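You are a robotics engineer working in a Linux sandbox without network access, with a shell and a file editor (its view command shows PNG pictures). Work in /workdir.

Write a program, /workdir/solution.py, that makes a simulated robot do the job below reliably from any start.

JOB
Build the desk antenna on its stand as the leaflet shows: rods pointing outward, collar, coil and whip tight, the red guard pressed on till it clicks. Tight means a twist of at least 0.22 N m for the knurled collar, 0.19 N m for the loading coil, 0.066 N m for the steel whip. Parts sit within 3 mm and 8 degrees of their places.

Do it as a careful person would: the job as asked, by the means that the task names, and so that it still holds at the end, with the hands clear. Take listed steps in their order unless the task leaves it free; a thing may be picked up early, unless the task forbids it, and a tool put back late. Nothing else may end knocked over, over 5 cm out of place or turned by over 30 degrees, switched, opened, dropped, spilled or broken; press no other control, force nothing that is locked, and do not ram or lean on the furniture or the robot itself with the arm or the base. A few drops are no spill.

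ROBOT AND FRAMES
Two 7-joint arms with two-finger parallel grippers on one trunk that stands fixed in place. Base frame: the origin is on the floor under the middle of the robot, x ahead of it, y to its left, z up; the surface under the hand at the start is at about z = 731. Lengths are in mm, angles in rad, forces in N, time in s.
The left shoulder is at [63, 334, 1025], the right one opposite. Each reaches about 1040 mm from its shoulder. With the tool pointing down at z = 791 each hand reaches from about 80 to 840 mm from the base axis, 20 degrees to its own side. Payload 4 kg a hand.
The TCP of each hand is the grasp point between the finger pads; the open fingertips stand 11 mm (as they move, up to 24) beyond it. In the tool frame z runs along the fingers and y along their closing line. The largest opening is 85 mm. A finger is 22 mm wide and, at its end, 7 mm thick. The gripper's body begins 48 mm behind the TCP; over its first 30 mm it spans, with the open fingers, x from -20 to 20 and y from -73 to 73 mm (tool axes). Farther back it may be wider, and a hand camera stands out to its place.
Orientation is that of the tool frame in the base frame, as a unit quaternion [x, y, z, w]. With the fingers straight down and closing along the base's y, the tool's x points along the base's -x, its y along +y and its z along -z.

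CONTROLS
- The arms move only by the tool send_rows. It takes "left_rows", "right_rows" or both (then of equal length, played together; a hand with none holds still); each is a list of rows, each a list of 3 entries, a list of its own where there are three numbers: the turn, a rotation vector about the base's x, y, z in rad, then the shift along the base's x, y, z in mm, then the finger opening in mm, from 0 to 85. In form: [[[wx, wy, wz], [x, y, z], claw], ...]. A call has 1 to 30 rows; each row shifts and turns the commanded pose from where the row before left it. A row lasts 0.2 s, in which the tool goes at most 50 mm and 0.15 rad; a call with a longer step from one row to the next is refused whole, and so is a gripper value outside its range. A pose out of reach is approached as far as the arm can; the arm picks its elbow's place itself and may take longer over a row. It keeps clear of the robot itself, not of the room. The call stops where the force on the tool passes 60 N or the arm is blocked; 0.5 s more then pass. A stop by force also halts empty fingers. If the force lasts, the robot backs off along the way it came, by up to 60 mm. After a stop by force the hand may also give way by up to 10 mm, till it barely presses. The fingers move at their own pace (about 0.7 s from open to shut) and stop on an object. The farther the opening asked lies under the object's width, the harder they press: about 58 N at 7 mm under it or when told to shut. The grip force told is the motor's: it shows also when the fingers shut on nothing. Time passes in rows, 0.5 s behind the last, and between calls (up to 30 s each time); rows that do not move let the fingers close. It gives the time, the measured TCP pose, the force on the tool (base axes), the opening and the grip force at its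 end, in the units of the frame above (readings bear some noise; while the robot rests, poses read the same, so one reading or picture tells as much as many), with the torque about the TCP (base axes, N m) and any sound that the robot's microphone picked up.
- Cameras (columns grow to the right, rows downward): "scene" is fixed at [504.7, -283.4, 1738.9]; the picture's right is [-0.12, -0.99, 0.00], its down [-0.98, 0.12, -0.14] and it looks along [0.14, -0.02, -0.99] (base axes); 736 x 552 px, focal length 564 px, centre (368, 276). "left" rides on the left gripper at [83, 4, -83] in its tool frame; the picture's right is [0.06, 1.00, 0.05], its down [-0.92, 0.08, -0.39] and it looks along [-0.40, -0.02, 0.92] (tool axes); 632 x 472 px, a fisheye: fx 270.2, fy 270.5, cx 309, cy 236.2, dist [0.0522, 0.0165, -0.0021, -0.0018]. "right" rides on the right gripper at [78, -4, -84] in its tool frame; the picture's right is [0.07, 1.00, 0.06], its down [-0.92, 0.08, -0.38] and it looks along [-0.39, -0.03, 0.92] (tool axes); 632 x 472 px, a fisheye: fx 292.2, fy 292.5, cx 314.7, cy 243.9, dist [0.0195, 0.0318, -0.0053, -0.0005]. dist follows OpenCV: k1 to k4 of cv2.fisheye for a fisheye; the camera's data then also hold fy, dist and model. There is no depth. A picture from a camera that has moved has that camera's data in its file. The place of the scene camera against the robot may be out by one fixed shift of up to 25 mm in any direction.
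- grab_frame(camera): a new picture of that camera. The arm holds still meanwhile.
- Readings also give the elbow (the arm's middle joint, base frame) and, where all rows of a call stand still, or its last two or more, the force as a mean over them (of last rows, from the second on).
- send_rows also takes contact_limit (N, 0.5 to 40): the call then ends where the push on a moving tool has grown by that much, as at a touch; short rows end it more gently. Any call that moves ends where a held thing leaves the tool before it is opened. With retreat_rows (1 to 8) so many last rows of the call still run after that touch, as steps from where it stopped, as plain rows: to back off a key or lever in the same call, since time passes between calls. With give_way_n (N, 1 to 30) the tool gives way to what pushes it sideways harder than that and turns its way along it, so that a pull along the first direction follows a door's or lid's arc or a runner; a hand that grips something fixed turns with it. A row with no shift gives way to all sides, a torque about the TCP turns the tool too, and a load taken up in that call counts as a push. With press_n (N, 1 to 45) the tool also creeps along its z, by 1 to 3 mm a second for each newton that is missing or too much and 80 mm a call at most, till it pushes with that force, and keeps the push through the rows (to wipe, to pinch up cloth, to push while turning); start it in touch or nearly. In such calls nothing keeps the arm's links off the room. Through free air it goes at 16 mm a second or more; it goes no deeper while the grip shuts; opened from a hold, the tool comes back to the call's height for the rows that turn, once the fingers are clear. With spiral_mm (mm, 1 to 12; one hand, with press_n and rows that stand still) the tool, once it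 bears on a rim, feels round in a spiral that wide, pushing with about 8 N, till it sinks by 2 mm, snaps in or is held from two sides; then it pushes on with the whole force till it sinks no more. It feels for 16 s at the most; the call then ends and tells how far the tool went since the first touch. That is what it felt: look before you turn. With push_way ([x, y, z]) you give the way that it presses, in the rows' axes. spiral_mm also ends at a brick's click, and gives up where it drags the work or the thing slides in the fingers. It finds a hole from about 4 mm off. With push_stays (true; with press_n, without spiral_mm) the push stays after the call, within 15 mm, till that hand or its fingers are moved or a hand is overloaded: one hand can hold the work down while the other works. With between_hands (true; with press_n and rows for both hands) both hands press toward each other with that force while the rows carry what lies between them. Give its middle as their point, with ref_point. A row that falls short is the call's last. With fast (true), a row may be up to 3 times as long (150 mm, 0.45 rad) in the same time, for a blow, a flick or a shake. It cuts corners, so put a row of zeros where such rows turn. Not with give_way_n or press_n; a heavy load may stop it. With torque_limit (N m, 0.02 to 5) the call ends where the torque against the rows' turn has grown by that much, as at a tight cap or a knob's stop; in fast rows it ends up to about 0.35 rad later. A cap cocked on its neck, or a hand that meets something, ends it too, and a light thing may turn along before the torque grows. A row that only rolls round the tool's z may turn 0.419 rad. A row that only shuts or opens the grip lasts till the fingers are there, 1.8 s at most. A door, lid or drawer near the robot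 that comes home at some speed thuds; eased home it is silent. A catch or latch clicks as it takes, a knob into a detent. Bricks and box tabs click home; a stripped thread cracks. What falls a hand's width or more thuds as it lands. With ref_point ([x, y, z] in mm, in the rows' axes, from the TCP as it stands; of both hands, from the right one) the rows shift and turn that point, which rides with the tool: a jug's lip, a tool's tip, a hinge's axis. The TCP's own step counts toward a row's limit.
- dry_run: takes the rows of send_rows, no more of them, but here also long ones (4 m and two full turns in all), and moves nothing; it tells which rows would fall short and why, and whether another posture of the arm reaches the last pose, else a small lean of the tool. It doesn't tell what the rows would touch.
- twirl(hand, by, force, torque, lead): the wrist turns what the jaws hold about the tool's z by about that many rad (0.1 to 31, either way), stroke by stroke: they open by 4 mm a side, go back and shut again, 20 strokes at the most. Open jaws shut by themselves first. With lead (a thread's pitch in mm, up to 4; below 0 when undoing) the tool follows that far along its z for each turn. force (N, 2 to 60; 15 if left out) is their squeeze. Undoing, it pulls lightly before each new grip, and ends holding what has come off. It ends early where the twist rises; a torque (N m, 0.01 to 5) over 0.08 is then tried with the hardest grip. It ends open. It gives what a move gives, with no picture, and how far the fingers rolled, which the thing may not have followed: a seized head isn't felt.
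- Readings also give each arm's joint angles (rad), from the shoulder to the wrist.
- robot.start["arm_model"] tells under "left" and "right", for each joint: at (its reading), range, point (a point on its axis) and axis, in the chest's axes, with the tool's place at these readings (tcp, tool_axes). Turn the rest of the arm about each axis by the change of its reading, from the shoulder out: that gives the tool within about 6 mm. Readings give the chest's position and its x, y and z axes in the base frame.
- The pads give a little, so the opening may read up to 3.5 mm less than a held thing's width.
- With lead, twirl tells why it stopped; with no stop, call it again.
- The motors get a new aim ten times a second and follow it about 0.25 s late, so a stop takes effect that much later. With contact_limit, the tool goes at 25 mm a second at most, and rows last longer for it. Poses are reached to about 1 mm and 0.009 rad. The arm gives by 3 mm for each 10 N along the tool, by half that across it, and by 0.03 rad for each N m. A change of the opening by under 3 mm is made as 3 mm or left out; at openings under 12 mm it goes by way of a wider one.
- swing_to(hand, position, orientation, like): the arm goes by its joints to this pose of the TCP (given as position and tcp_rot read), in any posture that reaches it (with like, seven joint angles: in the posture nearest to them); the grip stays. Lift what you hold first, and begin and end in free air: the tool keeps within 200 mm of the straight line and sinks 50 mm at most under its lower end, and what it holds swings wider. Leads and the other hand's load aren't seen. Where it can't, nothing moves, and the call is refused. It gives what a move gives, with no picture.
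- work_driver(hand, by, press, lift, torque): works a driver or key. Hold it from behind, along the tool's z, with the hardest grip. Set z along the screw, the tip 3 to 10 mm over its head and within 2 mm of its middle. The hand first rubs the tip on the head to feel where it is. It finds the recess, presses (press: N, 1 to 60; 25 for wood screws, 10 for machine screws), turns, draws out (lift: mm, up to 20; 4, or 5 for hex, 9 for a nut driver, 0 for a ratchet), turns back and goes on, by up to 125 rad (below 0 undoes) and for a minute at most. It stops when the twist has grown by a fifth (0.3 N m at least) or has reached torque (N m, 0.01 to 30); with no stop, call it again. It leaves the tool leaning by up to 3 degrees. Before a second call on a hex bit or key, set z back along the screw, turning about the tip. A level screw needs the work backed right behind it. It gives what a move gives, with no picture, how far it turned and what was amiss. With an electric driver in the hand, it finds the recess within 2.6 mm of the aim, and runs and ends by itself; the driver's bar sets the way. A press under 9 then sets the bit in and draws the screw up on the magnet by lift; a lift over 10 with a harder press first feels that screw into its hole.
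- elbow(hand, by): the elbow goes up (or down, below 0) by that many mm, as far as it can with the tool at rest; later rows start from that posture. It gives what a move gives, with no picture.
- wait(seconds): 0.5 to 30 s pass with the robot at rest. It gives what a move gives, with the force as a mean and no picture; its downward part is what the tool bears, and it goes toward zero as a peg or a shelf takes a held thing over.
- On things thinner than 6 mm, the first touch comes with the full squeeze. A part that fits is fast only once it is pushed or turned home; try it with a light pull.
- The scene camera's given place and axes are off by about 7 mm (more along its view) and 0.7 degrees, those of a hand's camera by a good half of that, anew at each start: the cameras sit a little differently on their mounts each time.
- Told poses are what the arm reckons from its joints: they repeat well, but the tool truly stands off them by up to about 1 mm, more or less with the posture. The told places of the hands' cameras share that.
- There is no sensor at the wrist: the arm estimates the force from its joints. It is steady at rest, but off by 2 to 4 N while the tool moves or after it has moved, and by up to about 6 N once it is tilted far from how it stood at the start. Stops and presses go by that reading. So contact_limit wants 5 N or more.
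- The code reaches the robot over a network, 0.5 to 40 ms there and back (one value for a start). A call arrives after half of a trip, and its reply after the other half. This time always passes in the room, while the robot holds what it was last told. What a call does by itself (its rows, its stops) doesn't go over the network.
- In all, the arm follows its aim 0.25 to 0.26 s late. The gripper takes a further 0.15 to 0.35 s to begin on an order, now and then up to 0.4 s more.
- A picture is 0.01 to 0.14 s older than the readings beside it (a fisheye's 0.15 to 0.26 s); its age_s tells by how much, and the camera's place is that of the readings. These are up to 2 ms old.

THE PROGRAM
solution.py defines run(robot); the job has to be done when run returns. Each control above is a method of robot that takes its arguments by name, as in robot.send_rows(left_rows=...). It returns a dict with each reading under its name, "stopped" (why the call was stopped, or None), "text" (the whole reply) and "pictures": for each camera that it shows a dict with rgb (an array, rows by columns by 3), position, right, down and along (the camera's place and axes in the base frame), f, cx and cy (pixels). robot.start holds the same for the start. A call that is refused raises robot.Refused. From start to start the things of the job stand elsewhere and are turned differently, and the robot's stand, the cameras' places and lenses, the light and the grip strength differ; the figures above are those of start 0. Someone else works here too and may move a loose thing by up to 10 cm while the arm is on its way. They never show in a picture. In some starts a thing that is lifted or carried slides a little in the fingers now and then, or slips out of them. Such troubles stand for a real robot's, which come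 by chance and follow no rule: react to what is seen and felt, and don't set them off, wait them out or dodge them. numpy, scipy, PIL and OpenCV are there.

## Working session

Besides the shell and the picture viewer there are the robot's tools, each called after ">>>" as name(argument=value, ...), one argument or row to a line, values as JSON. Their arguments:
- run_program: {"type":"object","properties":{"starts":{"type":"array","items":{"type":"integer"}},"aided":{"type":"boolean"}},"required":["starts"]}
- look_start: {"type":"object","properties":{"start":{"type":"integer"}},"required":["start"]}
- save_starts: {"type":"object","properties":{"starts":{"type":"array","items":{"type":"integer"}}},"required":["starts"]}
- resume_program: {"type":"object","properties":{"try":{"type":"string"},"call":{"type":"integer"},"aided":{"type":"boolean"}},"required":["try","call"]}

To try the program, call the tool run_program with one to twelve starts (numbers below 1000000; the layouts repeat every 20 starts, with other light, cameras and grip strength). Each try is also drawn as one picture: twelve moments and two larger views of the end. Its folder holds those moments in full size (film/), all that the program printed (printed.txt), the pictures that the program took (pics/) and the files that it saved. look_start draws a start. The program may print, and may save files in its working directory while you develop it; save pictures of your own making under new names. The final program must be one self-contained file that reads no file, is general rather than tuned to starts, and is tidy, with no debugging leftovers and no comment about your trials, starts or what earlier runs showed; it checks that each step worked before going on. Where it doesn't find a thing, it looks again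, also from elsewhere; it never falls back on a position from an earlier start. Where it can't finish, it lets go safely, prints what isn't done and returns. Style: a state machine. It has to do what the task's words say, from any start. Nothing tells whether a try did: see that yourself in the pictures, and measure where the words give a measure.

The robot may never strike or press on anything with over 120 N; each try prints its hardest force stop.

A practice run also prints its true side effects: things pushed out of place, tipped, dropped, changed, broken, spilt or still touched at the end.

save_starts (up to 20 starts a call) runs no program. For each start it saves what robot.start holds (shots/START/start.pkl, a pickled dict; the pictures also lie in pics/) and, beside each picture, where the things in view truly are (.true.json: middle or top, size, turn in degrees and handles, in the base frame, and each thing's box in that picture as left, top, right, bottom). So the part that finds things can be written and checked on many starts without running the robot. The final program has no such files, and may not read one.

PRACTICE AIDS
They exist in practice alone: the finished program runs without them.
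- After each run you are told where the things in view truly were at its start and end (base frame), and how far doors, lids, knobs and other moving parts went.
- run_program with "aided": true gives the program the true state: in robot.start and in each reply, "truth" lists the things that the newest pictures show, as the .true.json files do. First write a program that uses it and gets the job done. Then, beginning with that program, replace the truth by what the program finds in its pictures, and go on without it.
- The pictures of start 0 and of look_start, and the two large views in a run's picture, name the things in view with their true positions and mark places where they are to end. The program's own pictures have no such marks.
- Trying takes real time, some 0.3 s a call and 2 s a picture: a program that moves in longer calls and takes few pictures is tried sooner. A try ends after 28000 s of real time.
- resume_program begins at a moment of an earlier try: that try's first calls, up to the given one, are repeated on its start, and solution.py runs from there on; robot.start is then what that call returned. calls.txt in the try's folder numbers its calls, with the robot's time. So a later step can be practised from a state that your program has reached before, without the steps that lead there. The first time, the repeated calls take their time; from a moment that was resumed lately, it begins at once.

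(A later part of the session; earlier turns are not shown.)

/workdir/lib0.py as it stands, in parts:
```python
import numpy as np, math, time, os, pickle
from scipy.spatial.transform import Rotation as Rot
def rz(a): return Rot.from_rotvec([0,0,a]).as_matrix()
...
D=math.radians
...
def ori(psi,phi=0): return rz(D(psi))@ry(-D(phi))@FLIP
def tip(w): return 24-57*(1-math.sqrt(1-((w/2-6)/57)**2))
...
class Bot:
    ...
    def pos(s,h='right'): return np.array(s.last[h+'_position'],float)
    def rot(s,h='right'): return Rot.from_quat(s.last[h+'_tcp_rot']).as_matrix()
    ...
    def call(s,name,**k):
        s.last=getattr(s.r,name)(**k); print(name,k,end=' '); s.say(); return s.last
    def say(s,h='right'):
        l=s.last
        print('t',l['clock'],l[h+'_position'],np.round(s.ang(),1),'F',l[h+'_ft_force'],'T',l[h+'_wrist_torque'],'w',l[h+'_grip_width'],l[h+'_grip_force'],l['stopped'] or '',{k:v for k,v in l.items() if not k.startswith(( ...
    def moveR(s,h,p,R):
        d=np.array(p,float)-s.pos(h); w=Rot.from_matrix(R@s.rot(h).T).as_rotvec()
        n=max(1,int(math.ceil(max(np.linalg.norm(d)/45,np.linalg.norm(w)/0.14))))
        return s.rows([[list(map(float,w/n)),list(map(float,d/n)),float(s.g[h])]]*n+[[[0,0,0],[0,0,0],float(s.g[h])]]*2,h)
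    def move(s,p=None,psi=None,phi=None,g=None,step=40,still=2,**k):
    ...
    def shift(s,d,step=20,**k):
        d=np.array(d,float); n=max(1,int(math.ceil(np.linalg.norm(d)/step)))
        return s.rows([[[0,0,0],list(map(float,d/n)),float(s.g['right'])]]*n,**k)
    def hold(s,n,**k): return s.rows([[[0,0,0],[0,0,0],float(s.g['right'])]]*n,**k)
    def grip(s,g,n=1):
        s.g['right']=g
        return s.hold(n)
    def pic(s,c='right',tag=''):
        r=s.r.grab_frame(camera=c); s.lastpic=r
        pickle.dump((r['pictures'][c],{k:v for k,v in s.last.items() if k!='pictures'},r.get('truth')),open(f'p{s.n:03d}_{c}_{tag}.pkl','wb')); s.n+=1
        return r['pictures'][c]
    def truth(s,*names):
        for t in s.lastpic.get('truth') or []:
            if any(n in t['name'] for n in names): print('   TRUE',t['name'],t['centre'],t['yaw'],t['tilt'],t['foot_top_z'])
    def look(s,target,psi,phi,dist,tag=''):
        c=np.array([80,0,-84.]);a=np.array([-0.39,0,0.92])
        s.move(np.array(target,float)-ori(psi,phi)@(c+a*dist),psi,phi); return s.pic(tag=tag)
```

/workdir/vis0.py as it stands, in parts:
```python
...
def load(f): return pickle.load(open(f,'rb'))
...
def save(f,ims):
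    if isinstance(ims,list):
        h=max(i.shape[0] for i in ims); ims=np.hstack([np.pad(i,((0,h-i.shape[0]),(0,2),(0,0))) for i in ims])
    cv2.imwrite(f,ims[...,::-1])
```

View /workdir/v/a.png

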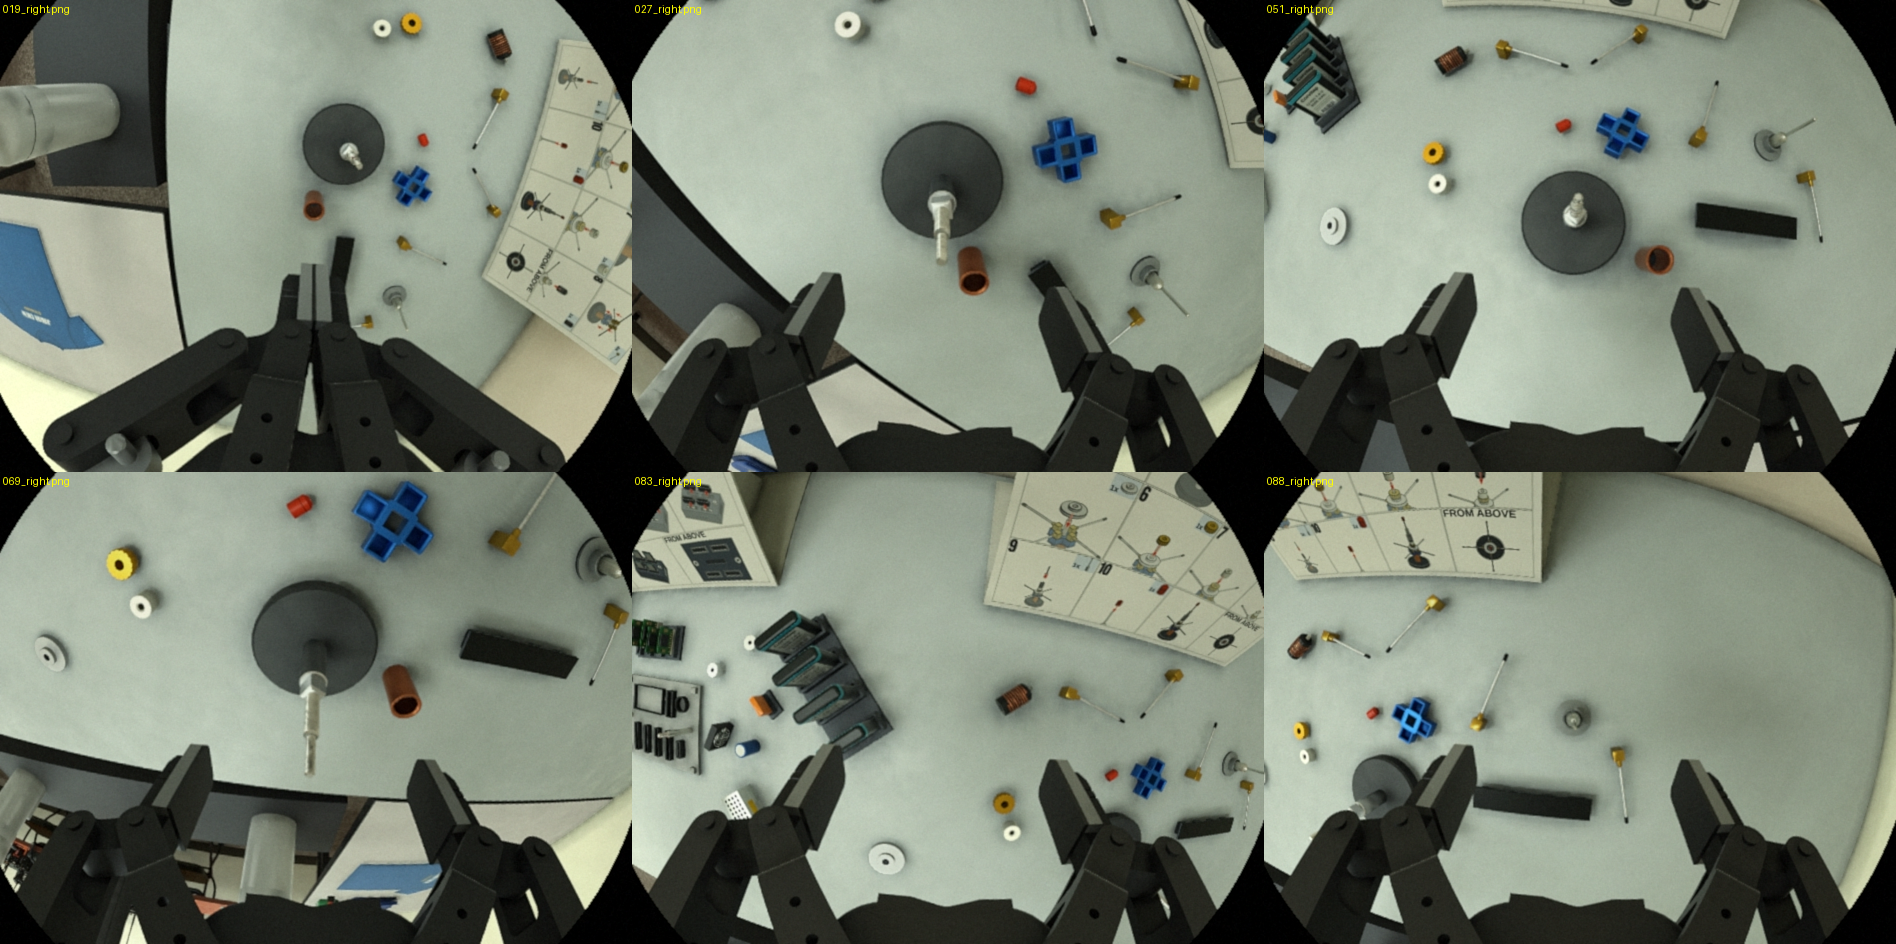

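```bash
cd /workdir; cat > lib1.py <<'E'
import sys
def tolog(): sys.stdout=open('log.txt','w',buffering=1)
def fine(b,p,psi,phi):
    b.move(p,psi,phi)
    for i in range(6):
        d=np.array(p)-b.pos()
        if np.hypot(*d[:2])<0.3: break
        b.shift(d*0.6)
def pick(b,P,zg,psi,phi,w,dz,safe=960,g=0):
    R=ori(psi,phi); P=np.array(P,float); T=P+[0,0,zg]-R@[0,0,dz]
    p=b.pos(); b.move([p[0],p[1],max(p[2],safe)])
    b.move([T[0],T[1],safe],psi,phi,g=min(85,w+16))
    b.move(T+[0,0,50],psi,phi); b.pic(tag='pre')
    fine(b,T+[0,0,6],psi,phi); b.shift([0,0,-6],contact_limit=8); b.grip(g); b.say()
    h=b.rot().T@(P-b.pos()); h[1]=0
    b.pic(tag='held')
    b.shift([0,0,safe-b.pos()[2]]); return h
def over(b,P,h,psi,phi,safe=960):
    T=np.array(P,float)-ori(psi,phi)@h
    b.move([T[0],T[1],max(safe,T[2]+10)],psi,phi); fine(b,T,psi,phi); b.pic(tag='over')
def bottom(b,h): return np.round(b.pos()+b.rot()@h,1)
E
cat lib0.py lib1.py > solution.py; cat >> solution.py <<'E'
def run(robot):
    tolog(); b=Bot(robot); b.v=False
    b.moveR('left',[400,250,1100],b.rot('left'))
    Z=737; S=np.array([464,-380,Z*1.])
    b.move([450,-450,1080],0,0)
    print('SLEEVE')
    h=pick(b,[428,-472,Z],42,0,30,31,12,safe=990)
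    over(b,S+[0,0,166],h,0,30,990)
    b.shift([0,0,-150],contact_limit=8); print(bottom(b,h)-S)
    b.grip(45); b.pic(); b.truth('stand','sleeve'); b.shift([0,0,140])
    for psi in(-33,12,57,102):
        b.look(S+[0,0,90],psi,0,210,'sq')
    print('HUB')
    h=pick(b,[581,-433,Z],11,-23,30,64,tip(64)-4,safe=990)
    over(b,S+[0,0,166],h,-33,30)
    b.shift([0,0,-98],contact_limit=8); print(bottom(b,h)-S)
    b.pic(); b.grip(80); b.truth('stand','hub'); b.shift([0,0,110]); b.pic(); b.truth('stand','hub')
    for (x,y,yaw),to in(((683,-310,-109),-123),((628,-548,-20),-33),((711,-425,136),147),((515,-725,-167),57)):
        print('ROD')
        u=np.array([math.cos(D(yaw)),math.sin(D(yaw)),0]); v=np.array([math.cos(D(to)),math.sin(D(to)),0])
        B=np.array([x,y,Z])-u*45
        w=lambda a:(a+180)%360-180
        flip=0 if abs(to+33)<1 else 180
        h=pick(b,B+u*4,16,w(yaw+flip),0,14,24,safe=990)
        over(b,S+v*25.5+[0,0,96],h,w(to+flip),0,990)
        b.shift([0,0,-26],contact_limit=8); print(bottom(b,h)-S)
        if bottom(b,h)[2]-Z>84:
            b.hold(3,press_n=10,spiral_mm=3); print(bottom(b,h)-S)
        b.grip(22); b.shift([0,0,100]); b.pic(); b.truth('stand','rod')
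E
```

```text
(no output)
```

>>> run_program(
  starts=[10],
  aided=true,
)

```text
start 10: the program ran to its end; ended at 193 s after 155 calls; force stops 0; side effects: none; picture: runs/005_start10/film.png
truly, at the start (base frame, mm): antenna stand middle [464.0, -380.0, 817.0], turned 147.0 degrees; copper sleeve middle [428.0, -472.0, 763.0], turned -37.0 degrees; cross hub middle [581.0, -433.0, 746.0], turned -23.0 degrees; radial rod middle [683.0, -310.0, 750.0], turned -109.0 degrees; radial rod middle [628.0, -548.0, 750.0], turned -20.0 degrees; radial rod middle [711.0, -425.0, 750.0], turned 136.0 degrees; radial rod middle [515.0, -725.0, 750.0], turned -167.0 degrees; clamp disc middle [440.0, -37.0, 744.0], turned 148.0 degrees; insulator middle [501.0, -211.0, 746.0], turned -37.0 degrees; knurled collar middle [543.0, -195.0, 744.0], turned 121.0 degrees; loading coil middle [687.0, -196.0, 750.0], turned -54.0 degrees; steel whip middle [601.0, -654.0, 789.0], turned -133.0 degrees; tip guard middle [586.0, -360.0, 744.0], turned 124.0 degrees; training pack middle [624.0, 5.0, 783.0], turned -54.0 degrees; radial holder middle [483.0, -607.0, 746.0], turned -91.0 degrees; power supply middle [482.0, 181.0, 754.0], turned -148.0 degrees
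truly, at the end (base frame, mm): antenna stand middle [464.0, -380.0, 817.0], turned 147.0 degrees; copper sleeve middle [465.0, -380.0, 785.0], turned -44.0 degrees; cross hub middle [465.0, -380.0, 821.0], turned -34.0 degrees; radial rod middle [427.0, -435.0, 829.0], turned -124.0 degrees; radial rod middle [706.0, -606.0, 750.0], turned -19.0 degrees; radial rod middle [409.0, -343.0, 829.0], turned 147.0 degrees; radial rod middle [501.0, -324.0, 829.0], turned 57.0 degrees; clamp disc middle [440.0, -37.0, 744.0], turned 148.0 degrees; insulator middle [501.0, -211.0, 746.0], turned -37.0 degrees; knurled collar middle [543.0, -195.0, 744.0], turned 121.0 degrees; loading coil middle [687.0, -196.0, 750.0], turned -54.0 degrees; steel whip middle [601.0, -654.0, 789.0], turned -133.0 degrees; tip guard middle [586.0, -360.0, 744.0], turned 124.0 degrees; radial holder middle [483.0, -607.0, 746.0], turned -91.0 degrees; power supply middle [482.0, 181.0, 754.0], turned -148.0 degrees; whip holder middle [601.0, -654.0, 746.0], turned -103.0 degrees
```

```bash
cd /workdir; R=$(ls -d runs/* | tail -1); cat $R/log.txt | cut -c1-330; tail -1 $R/calls.txt
```

```text
SLEEVE
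t 21.1 [421.8, -472.4, 790.1] [ 0.1 30.1] F [2.3, -0.1, -0.5] T [0.14, 0.26, 0.14] w 47.4 0.1  
t 22.7 [422.4, -472.2, 789.5] [ 0.1 30.1] F [1.5, 0.3, -1.6] T [0.15, 0.09, 0.08] w 30.3 80.1  
t 37.6 [457.9, -380.3, 861.0] [-0.4 29.9] F [0.6, 0.6, -0.9] T [0.14, 0.19, 0.04] w 30.0 81.0 stopped in row 6 (right hand): the force on the tool changed by as much as was asked; the commanded pose now lies on the row's line, as far along as the tool got {'stopped in row 6 (right hand)': "the force on the tool changed by as muc
[-0.7 -0.5 71.5]
   TRUE antenna stand [464.0, -380.0, 817.0] 147.0 0 [737.0, 897.0]
   TRUE copper sleeve [465.0, -380.0, 785.0] -44.0 0 [759.0, 810.0]
HUB
t 63.9 [574.9, -430.5, 760.2] [-23.   30.2] F [2.3, 0.0, 0.9] T [0.26, 0.74, 0.08] w 80.3 0.1  
t 65.9 [574.8, -430.8, 760.2] [-23.  30.] F [1.4, 0.3, -1.2] T [0.08, 0.15, 0.15] w 63.6 78.3  
t 81.2 [458.5, -376.6, 835.8] [-32.8  30. ] F [1.0, -0.4, -0.6] T [0.1, 0.06, 0.05] w 63.6 78.0 stopped in row 5 (right hand): the force on the tool changed by as much as was asked; the commanded pose now lies on the row's line, as far along as the tool got {'stopped in row 5 (right hand)': "the force on the tool changed by as m
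[ 0.  -0.1 75.6]
   TRUE antenna stand [464.0, -380.0, 817.0] 147.0 0 [737.0, 897.0]
   TRUE cross hub [465.0, -380.0, 821.0] -33.0 0 [812.0, 830.0]
   TRUE antenna stand [464.0, -380.0, 817.0] 147.0 0 [737.0, 897.0]
   TRUE cross hub [465.0, -380.0, 821.0] -33.0 0 [812.0, 830.0]
ROD
t 98.8 [695.8, -270.9, 777.0] [71. -0.] F [0.8, 0.8, -0.4] T [0.06, 0.08, 0.11] w 30.3 0.1  
t 100.1 [696.8, -271.5, 777.2] [71. -0.] F [0.6, 1.1, -1.1] T [-0.02, 0.05, 0.13] w 14.1 81.0  
t 113.1 [449.7, -401.0, 856.0] [56.7  0.3] F [0.3, 0.5, 0.2] T [0.1, 0.07, 0.19] w 14.1 81.0 stopped in row 2 (right hand): the force on the tool changed by as much as was asked; the commanded pose now lies on the row's line, as far along as the tool got {'stopped in row 2 (right hand)': "the force on the tool changed by as much
[-13.9 -20.8  78.8]
   TRUE antenna stand [464.0, -380.0, 817.0] 147.0 0 [737.0, 897.0]
   TRUE radial rod [428.0, -436.0, 827.0] -123.0 2 [813.0, 842.0]
   TRUE radial rod [628.0, -548.0, 750.0] -20.0 0 [737.0, 763.0]
   TRUE radial rod [711.0, -425.0, 750.0] 136.0 0 [737.0, 763.0]
   TRUE radial rod [515.0, -725.0, 750.0] -167.0 0 [737.0, 763.0]
ROD
t 128.7 [589.2, -533.7, 776.8] [-19.8  -0.2] F [0.9, 1.0, 0.1] T [0.05, 0.15, 0.15] w 30.3 0.0  
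t 130.1 [589.2, -533.6, 776.7] [-19.8  -0.2] F [0.8, 1.0, 0.1] T [0.07, 0.13, 0.14] w 0.0 56.5  
t 138.4 [486.3, -393.9, 852.8] [-32.9   0. ] F [-0.6, 1.4, 1.3] T [-0.07, -0.11, 0.11] w 0.0 57.2 stopped in row 2 (right hand): the force on the tool changed by as much as was asked; the commanded pose now lies on the row's line, as far along as the tool got {'stopped in row 2 (right hand)': "the force on the tool changed by as
[ 22.7 -14.2  76.1]
   TRUE antenna stand [464.0, -380.0, 817.0] 147.0 0 [737.0, 897.0]
   TRUE radial rod [428.0, -436.0, 826.0] -123.0 3 [810.0, 842.0]
   TRUE radial rod [706.0, -606.0, 750.0] -19.0 0 [737.0, 763.0]
   TRUE radial rod [711.0, -425.0, 750.0] 136.0 0 [737.0, 763.0]
   TRUE radial rod [515.0, -725.0, 750.0] -167.0 0 [737.0, 763.0]
ROD
t 149.4 [740.5, -453.5, 776.7] [-43.7  -0.2] F [0.0, 1.0, 0.0] T [-0.07, 0.09, 0.1] w 30.0 0.1  
t 151.0 [740.2, -453.4, 776.9] [-43.7  -0.3] F [-0.2, 1.7, 0.3] T [-0.11, 0.04, 0.15] w 14.1 80.2  
t 165.8 [442.2, -365.1, 855.6] [-32.6   0.3] F [0.0, 0.8, 0.9] T [0.01, 0.1, 0.11] w 14.1 80.8 stopped in row 2 (right hand): the force on the tool changed by as much as was asked; the commanded pose now lies on the row's line, as far along as the tool got {'stopped in row 2 (right hand)': "the force on the tool changed by as mu
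[-21.2  14.6  78.7]
   TRUE antenna stand [464.0, -380.0, 817.0] 147.0 0 [737.0, 897.0]
   TRUE radial rod [427.0, -436.0, 827.0] -123.0 4 [811.0, 842.0]
   TRUE radial rod [706.0, -606.0, 750.0] -19.0 0 [737.0, 763.0]
   TRUE radial rod [407.0, -344.0, 827.0] 147.0 4 [811.0, 842.0]
   TRUE radial rod [515.0, -725.0, 750.0] -167.0 0 [737.0, 763.0]
ROD
t 177.6 [554.9, -716.4, 777.3] [12.9 -0.1] F [0.0, 0.5, 1.4] T [0.12, 0.14, 0.09] w 30.3 0.0  
t 179.1 [554.8, -716.6, 777.4] [12.9 -0.1] F [-0.1, 0.7, 1.5] T [0.09, 0.13, 0.08] w 14.1 80.4  
t 189.9 [478.0, -358.2, 856.5] [-1.231e+02  1.000e-01] F [0.4, 0.5, -0.2] T [0.02, 0.12, 0.24] w 14.1 80.8 stopped in row 2 (right hand): the force on the tool changed by as much as was asked; the commanded pose now lies on the row's line, as far along as the tool got {'stopped in row 2 (right hand)': "the force on the tool chan
[13.8 21.4 79.1]
   TRUE antenna stand [464.0, -380.0, 817.0] 147.0 0 [737.0, 897.0]
   TRUE radial rod [427.0, -435.0, 829.0] -124.0 0 [816.0, 842.0]
   TRUE radial rod [706.0, -606.0, 750.0] -19.0 0 [737.0, 763.0]
   TRUE radial rod [409.0, -343.0, 829.0] 147.0 0 [816.0, 842.0]
   TRUE radial rod [501.0, -324.0, 829.0] 57.0 0 [816.0, 842.0]
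155 192.5 s grab_frame
```

```bash
cd /workdir; python3 - <<'E'
s=open('lib0.py').read()
s=s.replace("l['stopped'] or '',{k:v for k,v in l.items() if not k.startswith(('left_','right_','chest'))","(l['stopped'] or '').replace('the force on the tool changed by as much as was asked; the commanded pose now lies on the row\\'s line, as far along as the tool got','CONTACT'),{k:v for k,v in l.items() if not k.startswith(('left_','right_','chest','stopped in'))")
s=s.replace("import numpy as np, math, time, os, pickle","import numpy as np, math, time, os, pickle\nnp.set_printoptions(suppress=True)")
open('lib0.py','w').write(s)
E
cat lib0.py lib1.py > solution.py; cat >> solution.py <<'E'
def run(robot):
    tolog(); b=Bot(robot); b.v=False
    Z=737; S=np.array([464.3,-380,Z*1.])
    for (x,y,yaw),to in(((706,-606,-19),-33),):
        u=np.array([math.cos(D(yaw)),math.sin(D(yaw)),0]); v=np.array([math.cos(D(to)),math.sin(D(to)),0])
        B=np.array([x,y,Z])-u*45
        h=pick(b,B+u*4,16,yaw,0,14,24,safe=990)
        over(b,S+v*21.5+[0,0,96],h,to,0,990) if 0 else over(b,S+v*25.5+[0,0,96],h,to,0,990)
        b.shift([0,0,-26],contact_limit=8); print(bottom(b,h)-S)
        b.grip(22); b.shift([0,0,100]); b.pic(); b.truth('stand','rod')
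    print('DISC')
    h=pick(b,[440,-37,Z],1.5,0,0,54,tip(54),safe=960)
    over(b,S+[0,0,165],h,0,0)
    b.shift([0,0,-70],contact_limit=8); print(bottom(b,h)-S)
    b.grip(66); b.shift([0,0,90]); b.pic(); b.truth('stand','disc','rod')
    print('COLLAR')
    h=pick(b,[543,-195,Z],2,20,0,30,tip(30),safe=960)
    over(b,S+[0,0,165],h,0,0)
    b.shift([0,0,-55],contact_limit=8); print(bottom(b,h)-S)
    b.pic(); b.truth('stand','collar')
    for i in range(8):
        r=b.call('twirl',hand='right',by=6.28,force=20,torque=0.3,lead=1.5)
        b.pic(); b.truth('stand','collar')
        if i==0: print(r['text'])
        if r['stopped'] or 'rose' in r['text'] or 'twist' in r['text']: break
    print(r['text'])
E
```

```text
(no output)
```

>>> resume_program(
  try="005_start10",
  call=154,
  aided=true,
)

```text
start 10: the program ran to its end; ended at 492 s after 90 calls; force stops 0; side effects: the hand isn't clear of ant stand; picture: runs/006_start10/film.png
truly, at the start (base frame, mm): antenna stand middle [464.0, -380.0, 817.0], turned 147.0 degrees; copper sleeve middle [428.0, -472.0, 763.0], turned -37.0 degrees; cross hub middle [581.0, -433.0, 746.0], turned -23.0 degrees; radial rod middle [683.0, -310.0, 750.0], turned -109.0 degrees; radial rod middle [628.0, -548.0, 750.0], turned -20.0 degrees; radial rod middle [711.0, -425.0, 750.0], turned 136.0 degrees; radial rod middle [515.0, -725.0, 750.0], turned -167.0 degrees; clamp disc middle [440.0, -37.0, 744.0], turned 148.0 degrees; insulator middle [501.0, -211.0, 746.0], turned -37.0 degrees; knurled collar middle [543.0, -195.0, 744.0], turned 121.0 degrees; loading coil middle [687.0, -196.0, 750.0], turned -54.0 degrees; steel whip middle [601.0, -654.0, 789.0], turned -133.0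 degrees; tip guard middle [586.0, -360.0, 744.0], turned 124.0 degrees; training pack middle [624.0, 5.0, 783.0], turned -54.0 degrees; radial holder middle [483.0, -607.0, 746.0], turned -91.0 degrees; power supply middle [482.0, 181.0, 754.0], turned -148.0 degrees
truly, at the end (base frame, mm): antenna stand middle [464.0, -380.0, 817.0], turned 147.0 degrees; copper sleeve middle [465.0, -380.0, 785.0], turned -45.0 degrees; cross hub middle [464.0, -380.0, 821.0], turned -33.0 degrees; radial rod middle [428.0, -436.0, 829.0], turned -123.0 degrees; radial rod middle [520.0, -417.0, 829.0], turned -33.0 degrees; radial rod middle [408.0, -344.0, 829.0], turned 147.0 degrees; radial rod middle [500.0, -324.0, 829.0], turned 58.0 degrees; clamp disc middle [465.0, -379.0, 849.0], turned 148.0 degrees; insulator middle [501.0, -211.0, 746.0], turned -37.0 degrees; knurled collar middle [464.0, -380.0, 863.0], turned -84.0 degrees; loading coil middle [687.0, -196.0, 750.0], turned -54.0 degrees; steel whip middle [601.0, -654.0, 789.0], turned -133.0 degrees; tip guard middle [586.0, -360.0, 744.0], turned 124.0 degrees; radial holder middle [483.0, -607.0, 746.0], turned -91.0 degrees; whip holder middle [601.0, -654.0, 746.0], turned -103.0 degrees; power supply middle [482.0, 181.0, 754.0], turned -148.0 degrees
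```

```bash
cd /workdir; R=$(ls -d runs/* | tail -1); cat $R/log.txt | grep -v '^left\|^chest' | cut -c1-430; tail -1 $R/calls.txt
```

```text
t 206.1 [667.1, -592.8, 777.0] [-18.9   0.3] F [0.0, -0.6, -1.5] T [0.15, 0.13, 0.27] w 30.3 0.0  
t 207.5 [667.1, -593.0, 777.2] [-18.9   0.4] F [0.2, -0.6, -1.3] T [0.11, 0.13, 0.27] w 14.1 80.5  
t 220.5 [486.1, -393.6, 856.2] [-32.8   0.2] F [-0.8, 0.8, 1.4] T [-0.12, 0.06, 0.2] w 14.1 80.9 stopped in row 2 (right hand): CONTACT 
[ 21.8 -13.5  79. ]
   TRUE antenna stand [464.0, -380.0, 817.0] 147.0 0 [737.0, 897.0]
   TRUE radial rod [428.0, -436.0, 829.0] -123.0 0 [816.0, 842.0]
   TRUE radial rod [520.0, -416.0, 829.0] -33.0 0 [816.0, 842.0]
   TRUE radial rod [408.0, -344.0, 829.0] 147.0 0 [816.0, 842.0]
   TRUE radial rod [500.0, -324.0, 829.0] 58.0 0 [816.0, 842.0]
DISC
t 235.5 [440.2, -37.6, 758.3] [-0.2 -0.2] F [1.6, 1.1, 0.2] T [0.06, 0.27, 0.12] w 70.7 0.1  
t 237.6 [439.9, -37.2, 758.4] [0.2 0.1] F [0.7, 0.5, 0.4] T [0.04, 0.17, 0.16] w 53.6 79.3  
t 252.2 [464.1, -380.4, 863.8] [ 0.3 -0.1] F [-0.4, 0.7, 0.3] T [0.01, -0.05, 0.19] w 53.6 78.6 stopped in row 4 (right hand): CONTACT 
[ -0.2  -0.5 105.4]
   TRUE antenna stand [464.0, -380.0, 817.0] 147.0 0 [737.0, 897.0]
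   TRUE radial rod [428.0, -436.0, 829.0] -123.0 0 [816.0, 842.0]
   TRUE radial rod [520.0, -416.0, 829.0] -33.0 0 [816.0, 842.0]
   TRUE radial rod [409.0, -344.0, 829.0] 147.0 0 [816.0, 842.0]
   TRUE radial rod [500.0, -324.0, 829.0] 58.0 0 [816.0, 842.0]
   TRUE clamp disc [464.0, -381.0, 849.0] 148.0 0 [842.0, 856.0]
COLLAR
t 262.3 [542.8, -194.8, 761.6] [20.1  0. ] F [0.7, 0.6, -0.8] T [0.09, 0.14, 0.22] w 46.2 0.0  
t 263.7 [542.5, -194.9, 762.0] [20.  -0.1] F [0.1, 1.4, -0.8] T [-0.02, 0.08, 0.21] w 29.2 81.0  
t 276.5 [464.5, -379.7, 890.5] [ 0.  -0.1] F [0.9, 1.3, 0.3] T [-0.17, 0.22, 0.17] w 29.2 81.4 stopped in row 3 (right hand): CONTACT 
[  0.6   0.3 128.5]
   TRUE antenna stand [464.0, -380.0, 817.0] 147.0 0 [737.0, 897.0]
   TRUE knurled collar [464.0, -380.0, 873.0] 101.0 0 [866.0, 880.0]
twirl {'hand': 'right', 'by': 6.28, 'force': 20, 'torque': 0.3, 'lead': 1.5} t 299.4 [464.2, -379.4, 889.1] [-180.3   -0.1] F [1.5, 1.0, -0.1] T [0.04, 0.32, 0.14] w 44.0 0.0  {'fingers rolled': 6.283, 'strokes': 3}
   TRUE antenna stand [464.0, -380.0, 817.0] 147.0 0 [737.0, 897.0]
   TRUE knurled collar [464.0, -380.0, 871.0] 101.0 0 [864.0, 878.0]
clock: 299.4
right_position: [464.2, -379.4, 889.1]
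right_tcp_rot: [0.003, 1.0, 0.003, 0.001]
right_ft_force: [1.5, 1.0, -0.1]
right_mean force: [1.56, 0.79, -0.25]
right_wrist_torque: [0.04, 0.32, 0.14]
right_grip_width: 44.0
right_grip_force: 0.0
right_joint angles: [0.639, 0.663, 1.182, 1.904, -0.71, 1.075, -2.304]
right_elbow: [277.0, -179.8, 1353.0]
fingers rolled: 6.283
strokes: 3
twirl {'hand': 'right', 'by': 6.28, 'force': 20, 'torque': 0.3, 'lead': 1.5} t 332.1 [464.3, -379.4, 887.9] [-180.    -0.5] F [-0.1, 1.3, -0.9] T [0.01, 0.12, 0.14] w 43.7 0.0  {'fingers rolled': 6.283, 'strokes': 3}
   TRUE antenna stand [464.0, -380.0, 817.0] 147.0 0 [737.0, 897.0]
   TRUE knurled collar [464.0, -380.0, 870.0] 102.0 0 [863.0, 877.0]
twirl {'hand': 'right', 'by': 6.28, 'force': 20, 'torque': 0.3, 'lead': 1.5} t 364.8 [463.9, -379.4, 886.5] [-179.7   -0.6] F [-0.2, 1.2, 0.0] T [0.0, 0.03, 0.13] w 43.7 0.1  {'fingers rolled': 6.283, 'strokes': 3}
   TRUE antenna stand [464.0, -380.0, 817.0] 147.0 0 [737.0, 897.0]
   TRUE knurled collar [464.0, -380.0, 868.0] 103.0 0 [861.0, 875.0]
twirl {'hand': 'right', 'by': 6.28, 'force': 20, 'torque': 0.3, 'lead': 1.5} t 397.5 [464.6, -380.4, 885.3] [-179.8    0. ] F [-0.9, 1.1, 0.2] T [-0.09, -0.12, -0.02] w 43.7 0.1  {'fingers rolled': 6.283, 'strokes': 3}
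   TRUE antenna stand [464.0, -380.0, 817.0] 147.0 0 [737.0, 897.0]
   TRUE knurled collar [464.0, -380.0, 867.0] 103.0 0 [860.0, 874.0]
twirl {'hand': 'right', 'by': 6.28, 'force': 20, 'torque': 0.3, 'lead': 1.5} t 430.1 [464.2, -379.9, 884.2] [-179.7    0.5] F [-0.8, -0.2, -0.6] T [0.18, -0.01, 0.14] w 43.7 0.0  {'fingers rolled': 6.283, 'strokes': 3}
   TRUE antenna stand [464.0, -380.0, 817.0] 147.0 0 [737.0, 897.0]
   TRUE knurled collar [464.0, -380.0, 865.0] 104.0 0 [858.0, 872.0]
twirl {'hand': 'right', 'by': 6.28, 'force': 20, 'torque': 0.3, 'lead': 1.5} t 463.1 [463.7, -380.1, 882.9] [-179.7    0.3] F [0.3, 0.9, -0.2] T [0.05, 0.12, 0.12] w 42.9 0.1  {'fingers rolled': 6.283, 'strokes': 3}
   TRUE antenna stand [464.0, -380.0, 817.0] 147.0 0 [737.0, 897.0]
   TRUE knurled collar [464.0, -380.0, 864.0] 104.0 0 [857.0, 871.0]
twirl {'hand': 'right', 'by': 6.28, 'force': 20, 'torque': 0.3, 'lead': 1.5} t 491.6 [464.2, -379.8, 882.4] [-127.7   -0.4] F [-0.2, 0.1, -0.5] T [0.14, -0.04, 0.15] w 43.7 0.1 the twist at the wrist rose to the torque asked for {'fingers rolled': 2.897, 'strokes': 3}
   TRUE antenna stand [464.0, -380.0, 817.0] 147.0 0 [737.0, 897.0]
   TRUE knurled collar [464.0, -380.0, 863.0] -84.0 0 [856.0, 870.0]
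clock: 491.6
right_position: [464.2, -379.8, 882.4]
right_tcp_rot: [-0.441, 0.898, 0.01, -0.001]
right_ft_force: [-0.2, 0.1, -0.5]
right_mean force: [-0.15, 0.07, -0.5]
right_wrist_torque: [0.14, -0.04, 0.15]
right_grip_width: 43.7
right_grip_force: 0.1
right_joint angles: [0.396, 0.52, 0.761, 1.894, -0.459, 0.925, -1.639]
right_elbow: [259.0, -254.0, 1387.9]
fingers rolled: 2.897
strokes: 3
stopped: the twist at the wrist rose to the torque asked for
244 491.6 s grab_frame
```

```bash
cd /workdir
cat lib0.py lib1.py > solution.py; cat >> solution.py <<'E'
def run(robot):
    tolog(); b=Bot(robot); b.v=False
    Z=737; S=np.array([464.3,-380,Z*1.])
    b.shift([0,0,80])
    print('INS')
    h=pick(b,[501,-211,Z],3,0,0,24,tip(24),safe=960)
    over(b,S+[0,0,165],h,0,0)
    b.shift([0,0,-40],contact_limit=8); print(bottom(b,h)-S)
    if bottom(b,h)[2]-Z>150:
        b.hold(3,press_n=10,spiral_mm=3); print(bottom(b,h)-S)
    b.grip(36); b.shift([0,0,70]); b.pic(); b.truth('stand','insul')
    print('COIL')
    u=np.array([math.cos(D(-54)),math.sin(D(-54)),0])
    C=np.array([687,-196,750.])
    R=ori(-54,-35); T=C-R@[0,0,17]
    b.move([T[0],T[1],960],-54,-35,g=44); b.move(T+[0,0,40]); b.pic(tag='pre'); fine(b,T+[0,0,6],-54,-35); b.shift([0,0,-6],contact_limit=8); b.grip(0); b.say(); b.pic(tag='held')
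    h=b.rot().T@(C-u*25.3-b.pos()); h[1]=0
    b.shift([0,0,100])
    P=np.array([600,-180,Z])
    over(b,P+[0,0,8],h,-10,55,860); b.shift([0,0,-14],contact_limit=6); print(bottom(b,h)-P)
    b.grip(44); b.shift([0,0,100]); b.pic(); b.truth('coil')
    P=np.array([t['centre'] for t in b.lastpic['truth'] if 'coil' in t['name']][0]); P[2]=Z
    b.look(P+[0,0,25],0,-25,150,'coil'); b.look(P+[0,0,25],90,-25,150,'coil')
    h=pick(b,P,12,0,0,26,tip(26),safe=960)
    over(b,S+[0,0,165],h,150,0)
    b.shift([0,0,-20],contact_limit=8); print(bottom(b,h)-S)
    b.pic(); b.truth('stand','coil')
    for i in range(3):
        r=b.call('twirl',hand='right',by=31,force=20,torque=0.27,lead=1.0)
        b.pic(); b.truth('stand','coil')
        if r['stopped']: break
    b.shift([0,0,80]); b.pic()
    print('WHIP')
    b.move([601,-654,1000],0,0,g=85)
    for psi,phi in((0,0),(90,-25),(-90,-25),(0,-30)):
        b.move([601,-654,900],psi,phi); b.look([601,-654,790],psi,phi,190,'whip')
    b.move([601,-654,900],0,0)
E
```

```text
(no output)
```

>>> resume_program(
  try="006_start10",
  call=243,
  aided=true,
)

```text
start 10: the program ran to its end; ended at 762 s after 97 calls; force stops 0; side effects: none; picture: runs/007_start10/film.png
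truly, at the start (base frame, mm): antenna stand middle [464.0, -380.0, 817.0], turned 147.0 degrees; copper sleeve middle [428.0, -472.0, 763.0], turned -37.0 degrees; cross hub middle [581.0, -433.0, 746.0], turned -23.0 degrees; radial rod middle [683.0, -310.0, 750.0], turned -109.0 degrees; radial rod middle [628.0, -548.0, 750.0], turned -20.0 degrees; radial rod middle [711.0, -425.0, 750.0], turned 136.0 degrees; radial rod middle [515.0, -725.0, 750.0], turned -167.0 degrees; clamp disc middle [440.0, -37.0, 744.0], turned 148.0 degrees; insulator middle [501.0, -211.0, 746.0], turned -37.0 degrees; knurled collar middle [543.0, -195.0, 744.0], turned 121.0 degrees; loading coil middle [687.0, -196.0, 750.0], turned -54.0 degrees; steel whip middle [601.0, -654.0, 789.0], turned -133.0 degrees; tip guard middle [586.0, -360.0, 744.0], turned 124.0 degrees; training pack middle [624.0, 5.0, 783.0], turned -54.0 degrees; radial holder middle [483.0, -607.0, 746.0], turned -91.0 degrees; power supply middle [482.0, 181.0, 754.0], turned -148.0 degrees
truly, at the end (base frame, mm): antenna stand middle [464.0, -380.0, 817.0], turned 147.0 degrees; copper sleeve middle [465.0, -380.0, 785.0], turned -45.0 degrees; cross hub middle [464.0, -380.0, 821.0], turned -33.0 degrees; radial rod middle [427.0, -436.0, 829.0], turned -123.0 degrees; radial rod middle [519.0, -416.0, 829.0], turned -33.0 degrees; radial rod middle [408.0, -344.0, 829.0], turned 147.0 degrees; radial rod middle [500.0, -324.0, 829.0], turned 58.0 degrees; clamp disc middle [465.0, -379.0, 849.0], turned 147.0 degrees; insulator middle [465.0, -380.0, 879.0], turned -31.0 degrees; knurled collar middle [464.0, -380.0, 863.0], turned -77.0 degrees; loading coil middle [464.0, -380.0, 913.0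], turned -137.0 degrees; steel whip middle [601.0, -654.0, 789.0], turned -133.0 degrees; tip guard middle [586.0, -360.0, 744.0], turned 124.0 degrees; whip holder middle [601.0, -654.0, 746.0], turned -103.0 degrees; radial holder middle [483.0, -607.0, 746.0], turned -91.0 degrees; power supply middle [482.0, 181.0, 754.0], turned -148.0 degrees
```

```bash
cd /workdir; R=$(ls -d runs/* | tail -1); cat $R/log.txt | grep -v '^left\|^chest' | cut -c1-430; tail -1 $R/calls.txt
```

```text
INS
t 502.6 [500.9, -211.8, 764.8] [ 0.  -0.2] F [-0.2, 0.5, -0.6] T [0.1, -0.01, 0.16] w 39.6 0.1  
t 504.0 [500.6, -211.7, 763.9] [ 0.  -0.2] F [0.1, 1.0, -0.5] T [0.07, 0.04, 0.15] w 23.7 80.8  
t 514.5 [463.7, -379.3, 896.5] [-0.3  0.1] F [0.8, 0.1, 0.1] T [0.06, 0.21, 0.18] w 23.7 80.7 stopped in row 2 (right hand): CONTACT 
[  0.    0.7 132.6]
   TRUE antenna stand [464.0, -380.0, 817.0] 147.0 0 [737.0, 897.0]
   TRUE insulator [464.0, -379.0, 879.0] -38.0 0 [870.0, 888.0]
COIL
t 532.6 [692.7, -204.4, 763.8] [-54.2 -34.8] F [-1.0, 1.1, -0.1] T [0.05, 0.01, 0.32] w 44.0 0.1  
t 534.1 [692.6, -204.4, 763.8] [-54.2 -34.8] F [-0.9, 1.1, 0.2] T [0.04, 0.01, 0.3] w 25.5 80.8  
t 546.8 [586.7, -177.7, 772.7] [-10.   55.4] F [1.4, -1.5, -0.5] T [0.22, 0.03, 0.31] w 25.5 81.6 stopped in row 1 (right hand): CONTACT 
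[0.4 0.  0.3]
   TRUE loading coil [599.0, -179.0, 762.0] 165.0 0 [737.0, 788.0]
t 568.9 [599.8, -179.1, 773.2] [-0.   0.1] F [1.3, 1.4, 0.5] T [-0.06, 0.25, 0.21] w 43.7 0.0  
t 570.3 [599.7, -179.0, 773.2] [-0.1  0.1] F [1.2, 1.5, 0.6] T [-0.04, 0.25, 0.21] w 25.5 81.1  
t 585.0 [463.4, -379.7, 931.5] [150.   -0.5] F [-0.9, -0.1, 0.4] T [0.04, -0.07, 0.04] w 25.5 80.7 stopped in row 1 (right hand): CONTACT 
[  0.1  -0.1 158.3]
   TRUE antenna stand [464.0, -380.0, 817.0] 147.0 0 [737.0, 897.0]
   TRUE loading coil [465.0, -380.0, 921.0] -44.0 1 [895.0, 946.0]
twirl {'hand': 'right', 'by': 31, 'force': 20, 'torque': 0.27, 'lead': 1.0} t 652.8 [463.1, -380.1, 930.0] [-161.2    0.3] F [-0.4, 2.1, -0.1] T [-0.11, 0.04, 0.19] w 37.7 0.2  {'fingers rolled': 17.977, 'strokes': 6}
   TRUE antenna stand [464.0, -380.0, 817.0] 147.0 0 [737.0, 897.0]
   TRUE loading coil [464.0, -380.0, 915.0] 5.0 0 [890.0, 941.0]
twirl {'hand': 'right', 'by': 31, 'force': 20, 'torque': 0.27, 'lead': 1.0} t 717.2 [464.0, -379.5, 928.0] [-231.4   -0.1] F [0.5, 1.6, 0.3] T [-0.13, 0.07, 0.06] w 37.7 0.1  {'fingers rolled': 13.788, 'strokes': 5}
   TRUE antenna stand [464.0, -380.0, 817.0] 147.0 0 [737.0, 897.0]
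   TRUE loading coil [464.0, -380.0, 913.0] -65.0 0 [888.0, 939.0]
twirl {'hand': 'right', 'by': 31, 'force': 20, 'torque': 0.27, 'lead': 1.0} t 741.5 [463.4, -380.2, 927.8] [-121.8   -0.1] F [0.3, 0.9, -0.6] T [0.02, 0.1, 0.05] w 37.7 0.1 the twist at the wrist rose to the torque asked for {'fingers rolled': 1.065, 'strokes': 3}
   TRUE antenna stand [464.0, -380.0, 817.0] 147.0 0 [737.0, 897.0]
   TRUE loading coil [464.0, -380.0, 913.0] -137.0 0 [888.0, 938.0]
WHIP
340 762.3 s send_rows
```

```bash
cd /workdir; python3 - <<'E'
from vis0 import *
for f in sorted(glob.glob('runs/007_start10/p*.pkl')):
    p,l,t=load(f); print(f[-22:],l['clock'],[(x['name'][:4],x['yaw']) for x in t if x['name'][:4] in('knur','load','insu')])
ims=[]
for f in ['005_start10/p001*','005_start10/p002*','005_start10/p004*','005_start10/p005*','005_start10/p010*','007_start10/p012*']:
    p,l,t=load(glob.glob('runs/'+f)[0]); ims.append(cv2.resize(p['rgb'][110:350,230:400],None,fx=1.8,fy=1.8,interpolation=cv2.INTER_CUBIC))
ims2=[]
for f in ['007_start10/p005*','007_start10/p008*']+[g[5:] for g in sorted(glob.glob('runs/007_start10/p*whip*'))]:
    p,l,t=load(glob.glob('runs/'+f)[0]); ims2.append(cv2.resize(p['rgb'][110:350,230:400],None,fx=1.8,fy=1.8,interpolation=cv2.INTER_CUBIC))
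save('v/a.png',np.vstack([np.hstack(ims),np.hstack(ims2)]))
E
```

```text
t10/p000_right_pre.pkl 500.4 [('insu', -37.0), ('knur', -84.0), ('load', -54.0)]
10/p001_right_held.pkl 504.0 [('insu', -37.0), ('knur', -84.0), ('load', -54.0)]
10/p002_right_over.pkl 512.1 [('insu', -37.0), ('knur', -84.0), ('load', -54.0)]
tart10/p003_right_.pkl 517.0 [('insu', -38.0), ('knur', -84.0), ('load', -54.0)]
t10/p004_right_pre.pkl 524.7 [('insu', -38.0), ('knur', -84.0), ('load', -54.0)]
10/p005_right_held.pkl 534.1 [('insu', -38.0), ('knur', -84.0), ('load', -145.0)]
10/p006_right_over.pkl 545.4 [('insu', -38.0), ('knur', -84.0), ('load', 166.0)]
tart10/p007_right_.pkl 549.5 [('insu', -38.0), ('knur', -84.0), ('load', 165.0)]
10/p008_right_coil.pkl 553.2 [('insu', -38.0), ('knur', -84.0), ('load', 165.0)]
10/p009_right_coil.pkl 556.6 [('insu', -38.0), ('knur', -84.0), ('load', 165.0)]
t10/p010_right_pre.pkl 563.7 [('insu', -38.0), ('knur', -84.0), ('load', 165.0)]
10/p011_right_held.pkl 570.3 [('insu', -38.0), ('knur', -84.0), ('load', 166.0)]
10/p012_right_over.pkl 583.7 [('insu', -38.0), ('knur', -84.0), ('load', -44.0)]
tart10/p013_right_.pkl 585.0 [('insu', -38.0), ('knur', -84.0), ('load', -44.0)]
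tart10/p014_right_.pkl 652.8 [('insu', -38.0), ('knur', -84.0), ('load', 5.0)]
tart10/p015_right_.pkl 717.2 [('insu', -38.0), ('knur', -84.0), ('load', -65.0)]
tart10/p016_right_.pkl 741.5 [('insu', -31.0), ('knur', -77.0), ('load', -137.0)]
tart10/p017_right_.pkl 742.9 [('insu', -31.0), ('knur', -77.0), ('load', -137.0)]
10/p018_right_whip.pkl 750.0 [('insu', -31.0), ('knur', -77.0), ('load', -137.0)]
10/p019_right_whip.pkl 755.0 [('insu', -31.0), ('knur', -77.0), ('load', -137.0)]
10/p020_right_whip.pkl 758.8 [('insu', -31.0), ('knur', -77.0), ('load', -137.0)]
10/p021_right_whip.pkl 760.3 [('insu', -31.0), ('knur', -77.0), ('load', -137.0)]
```

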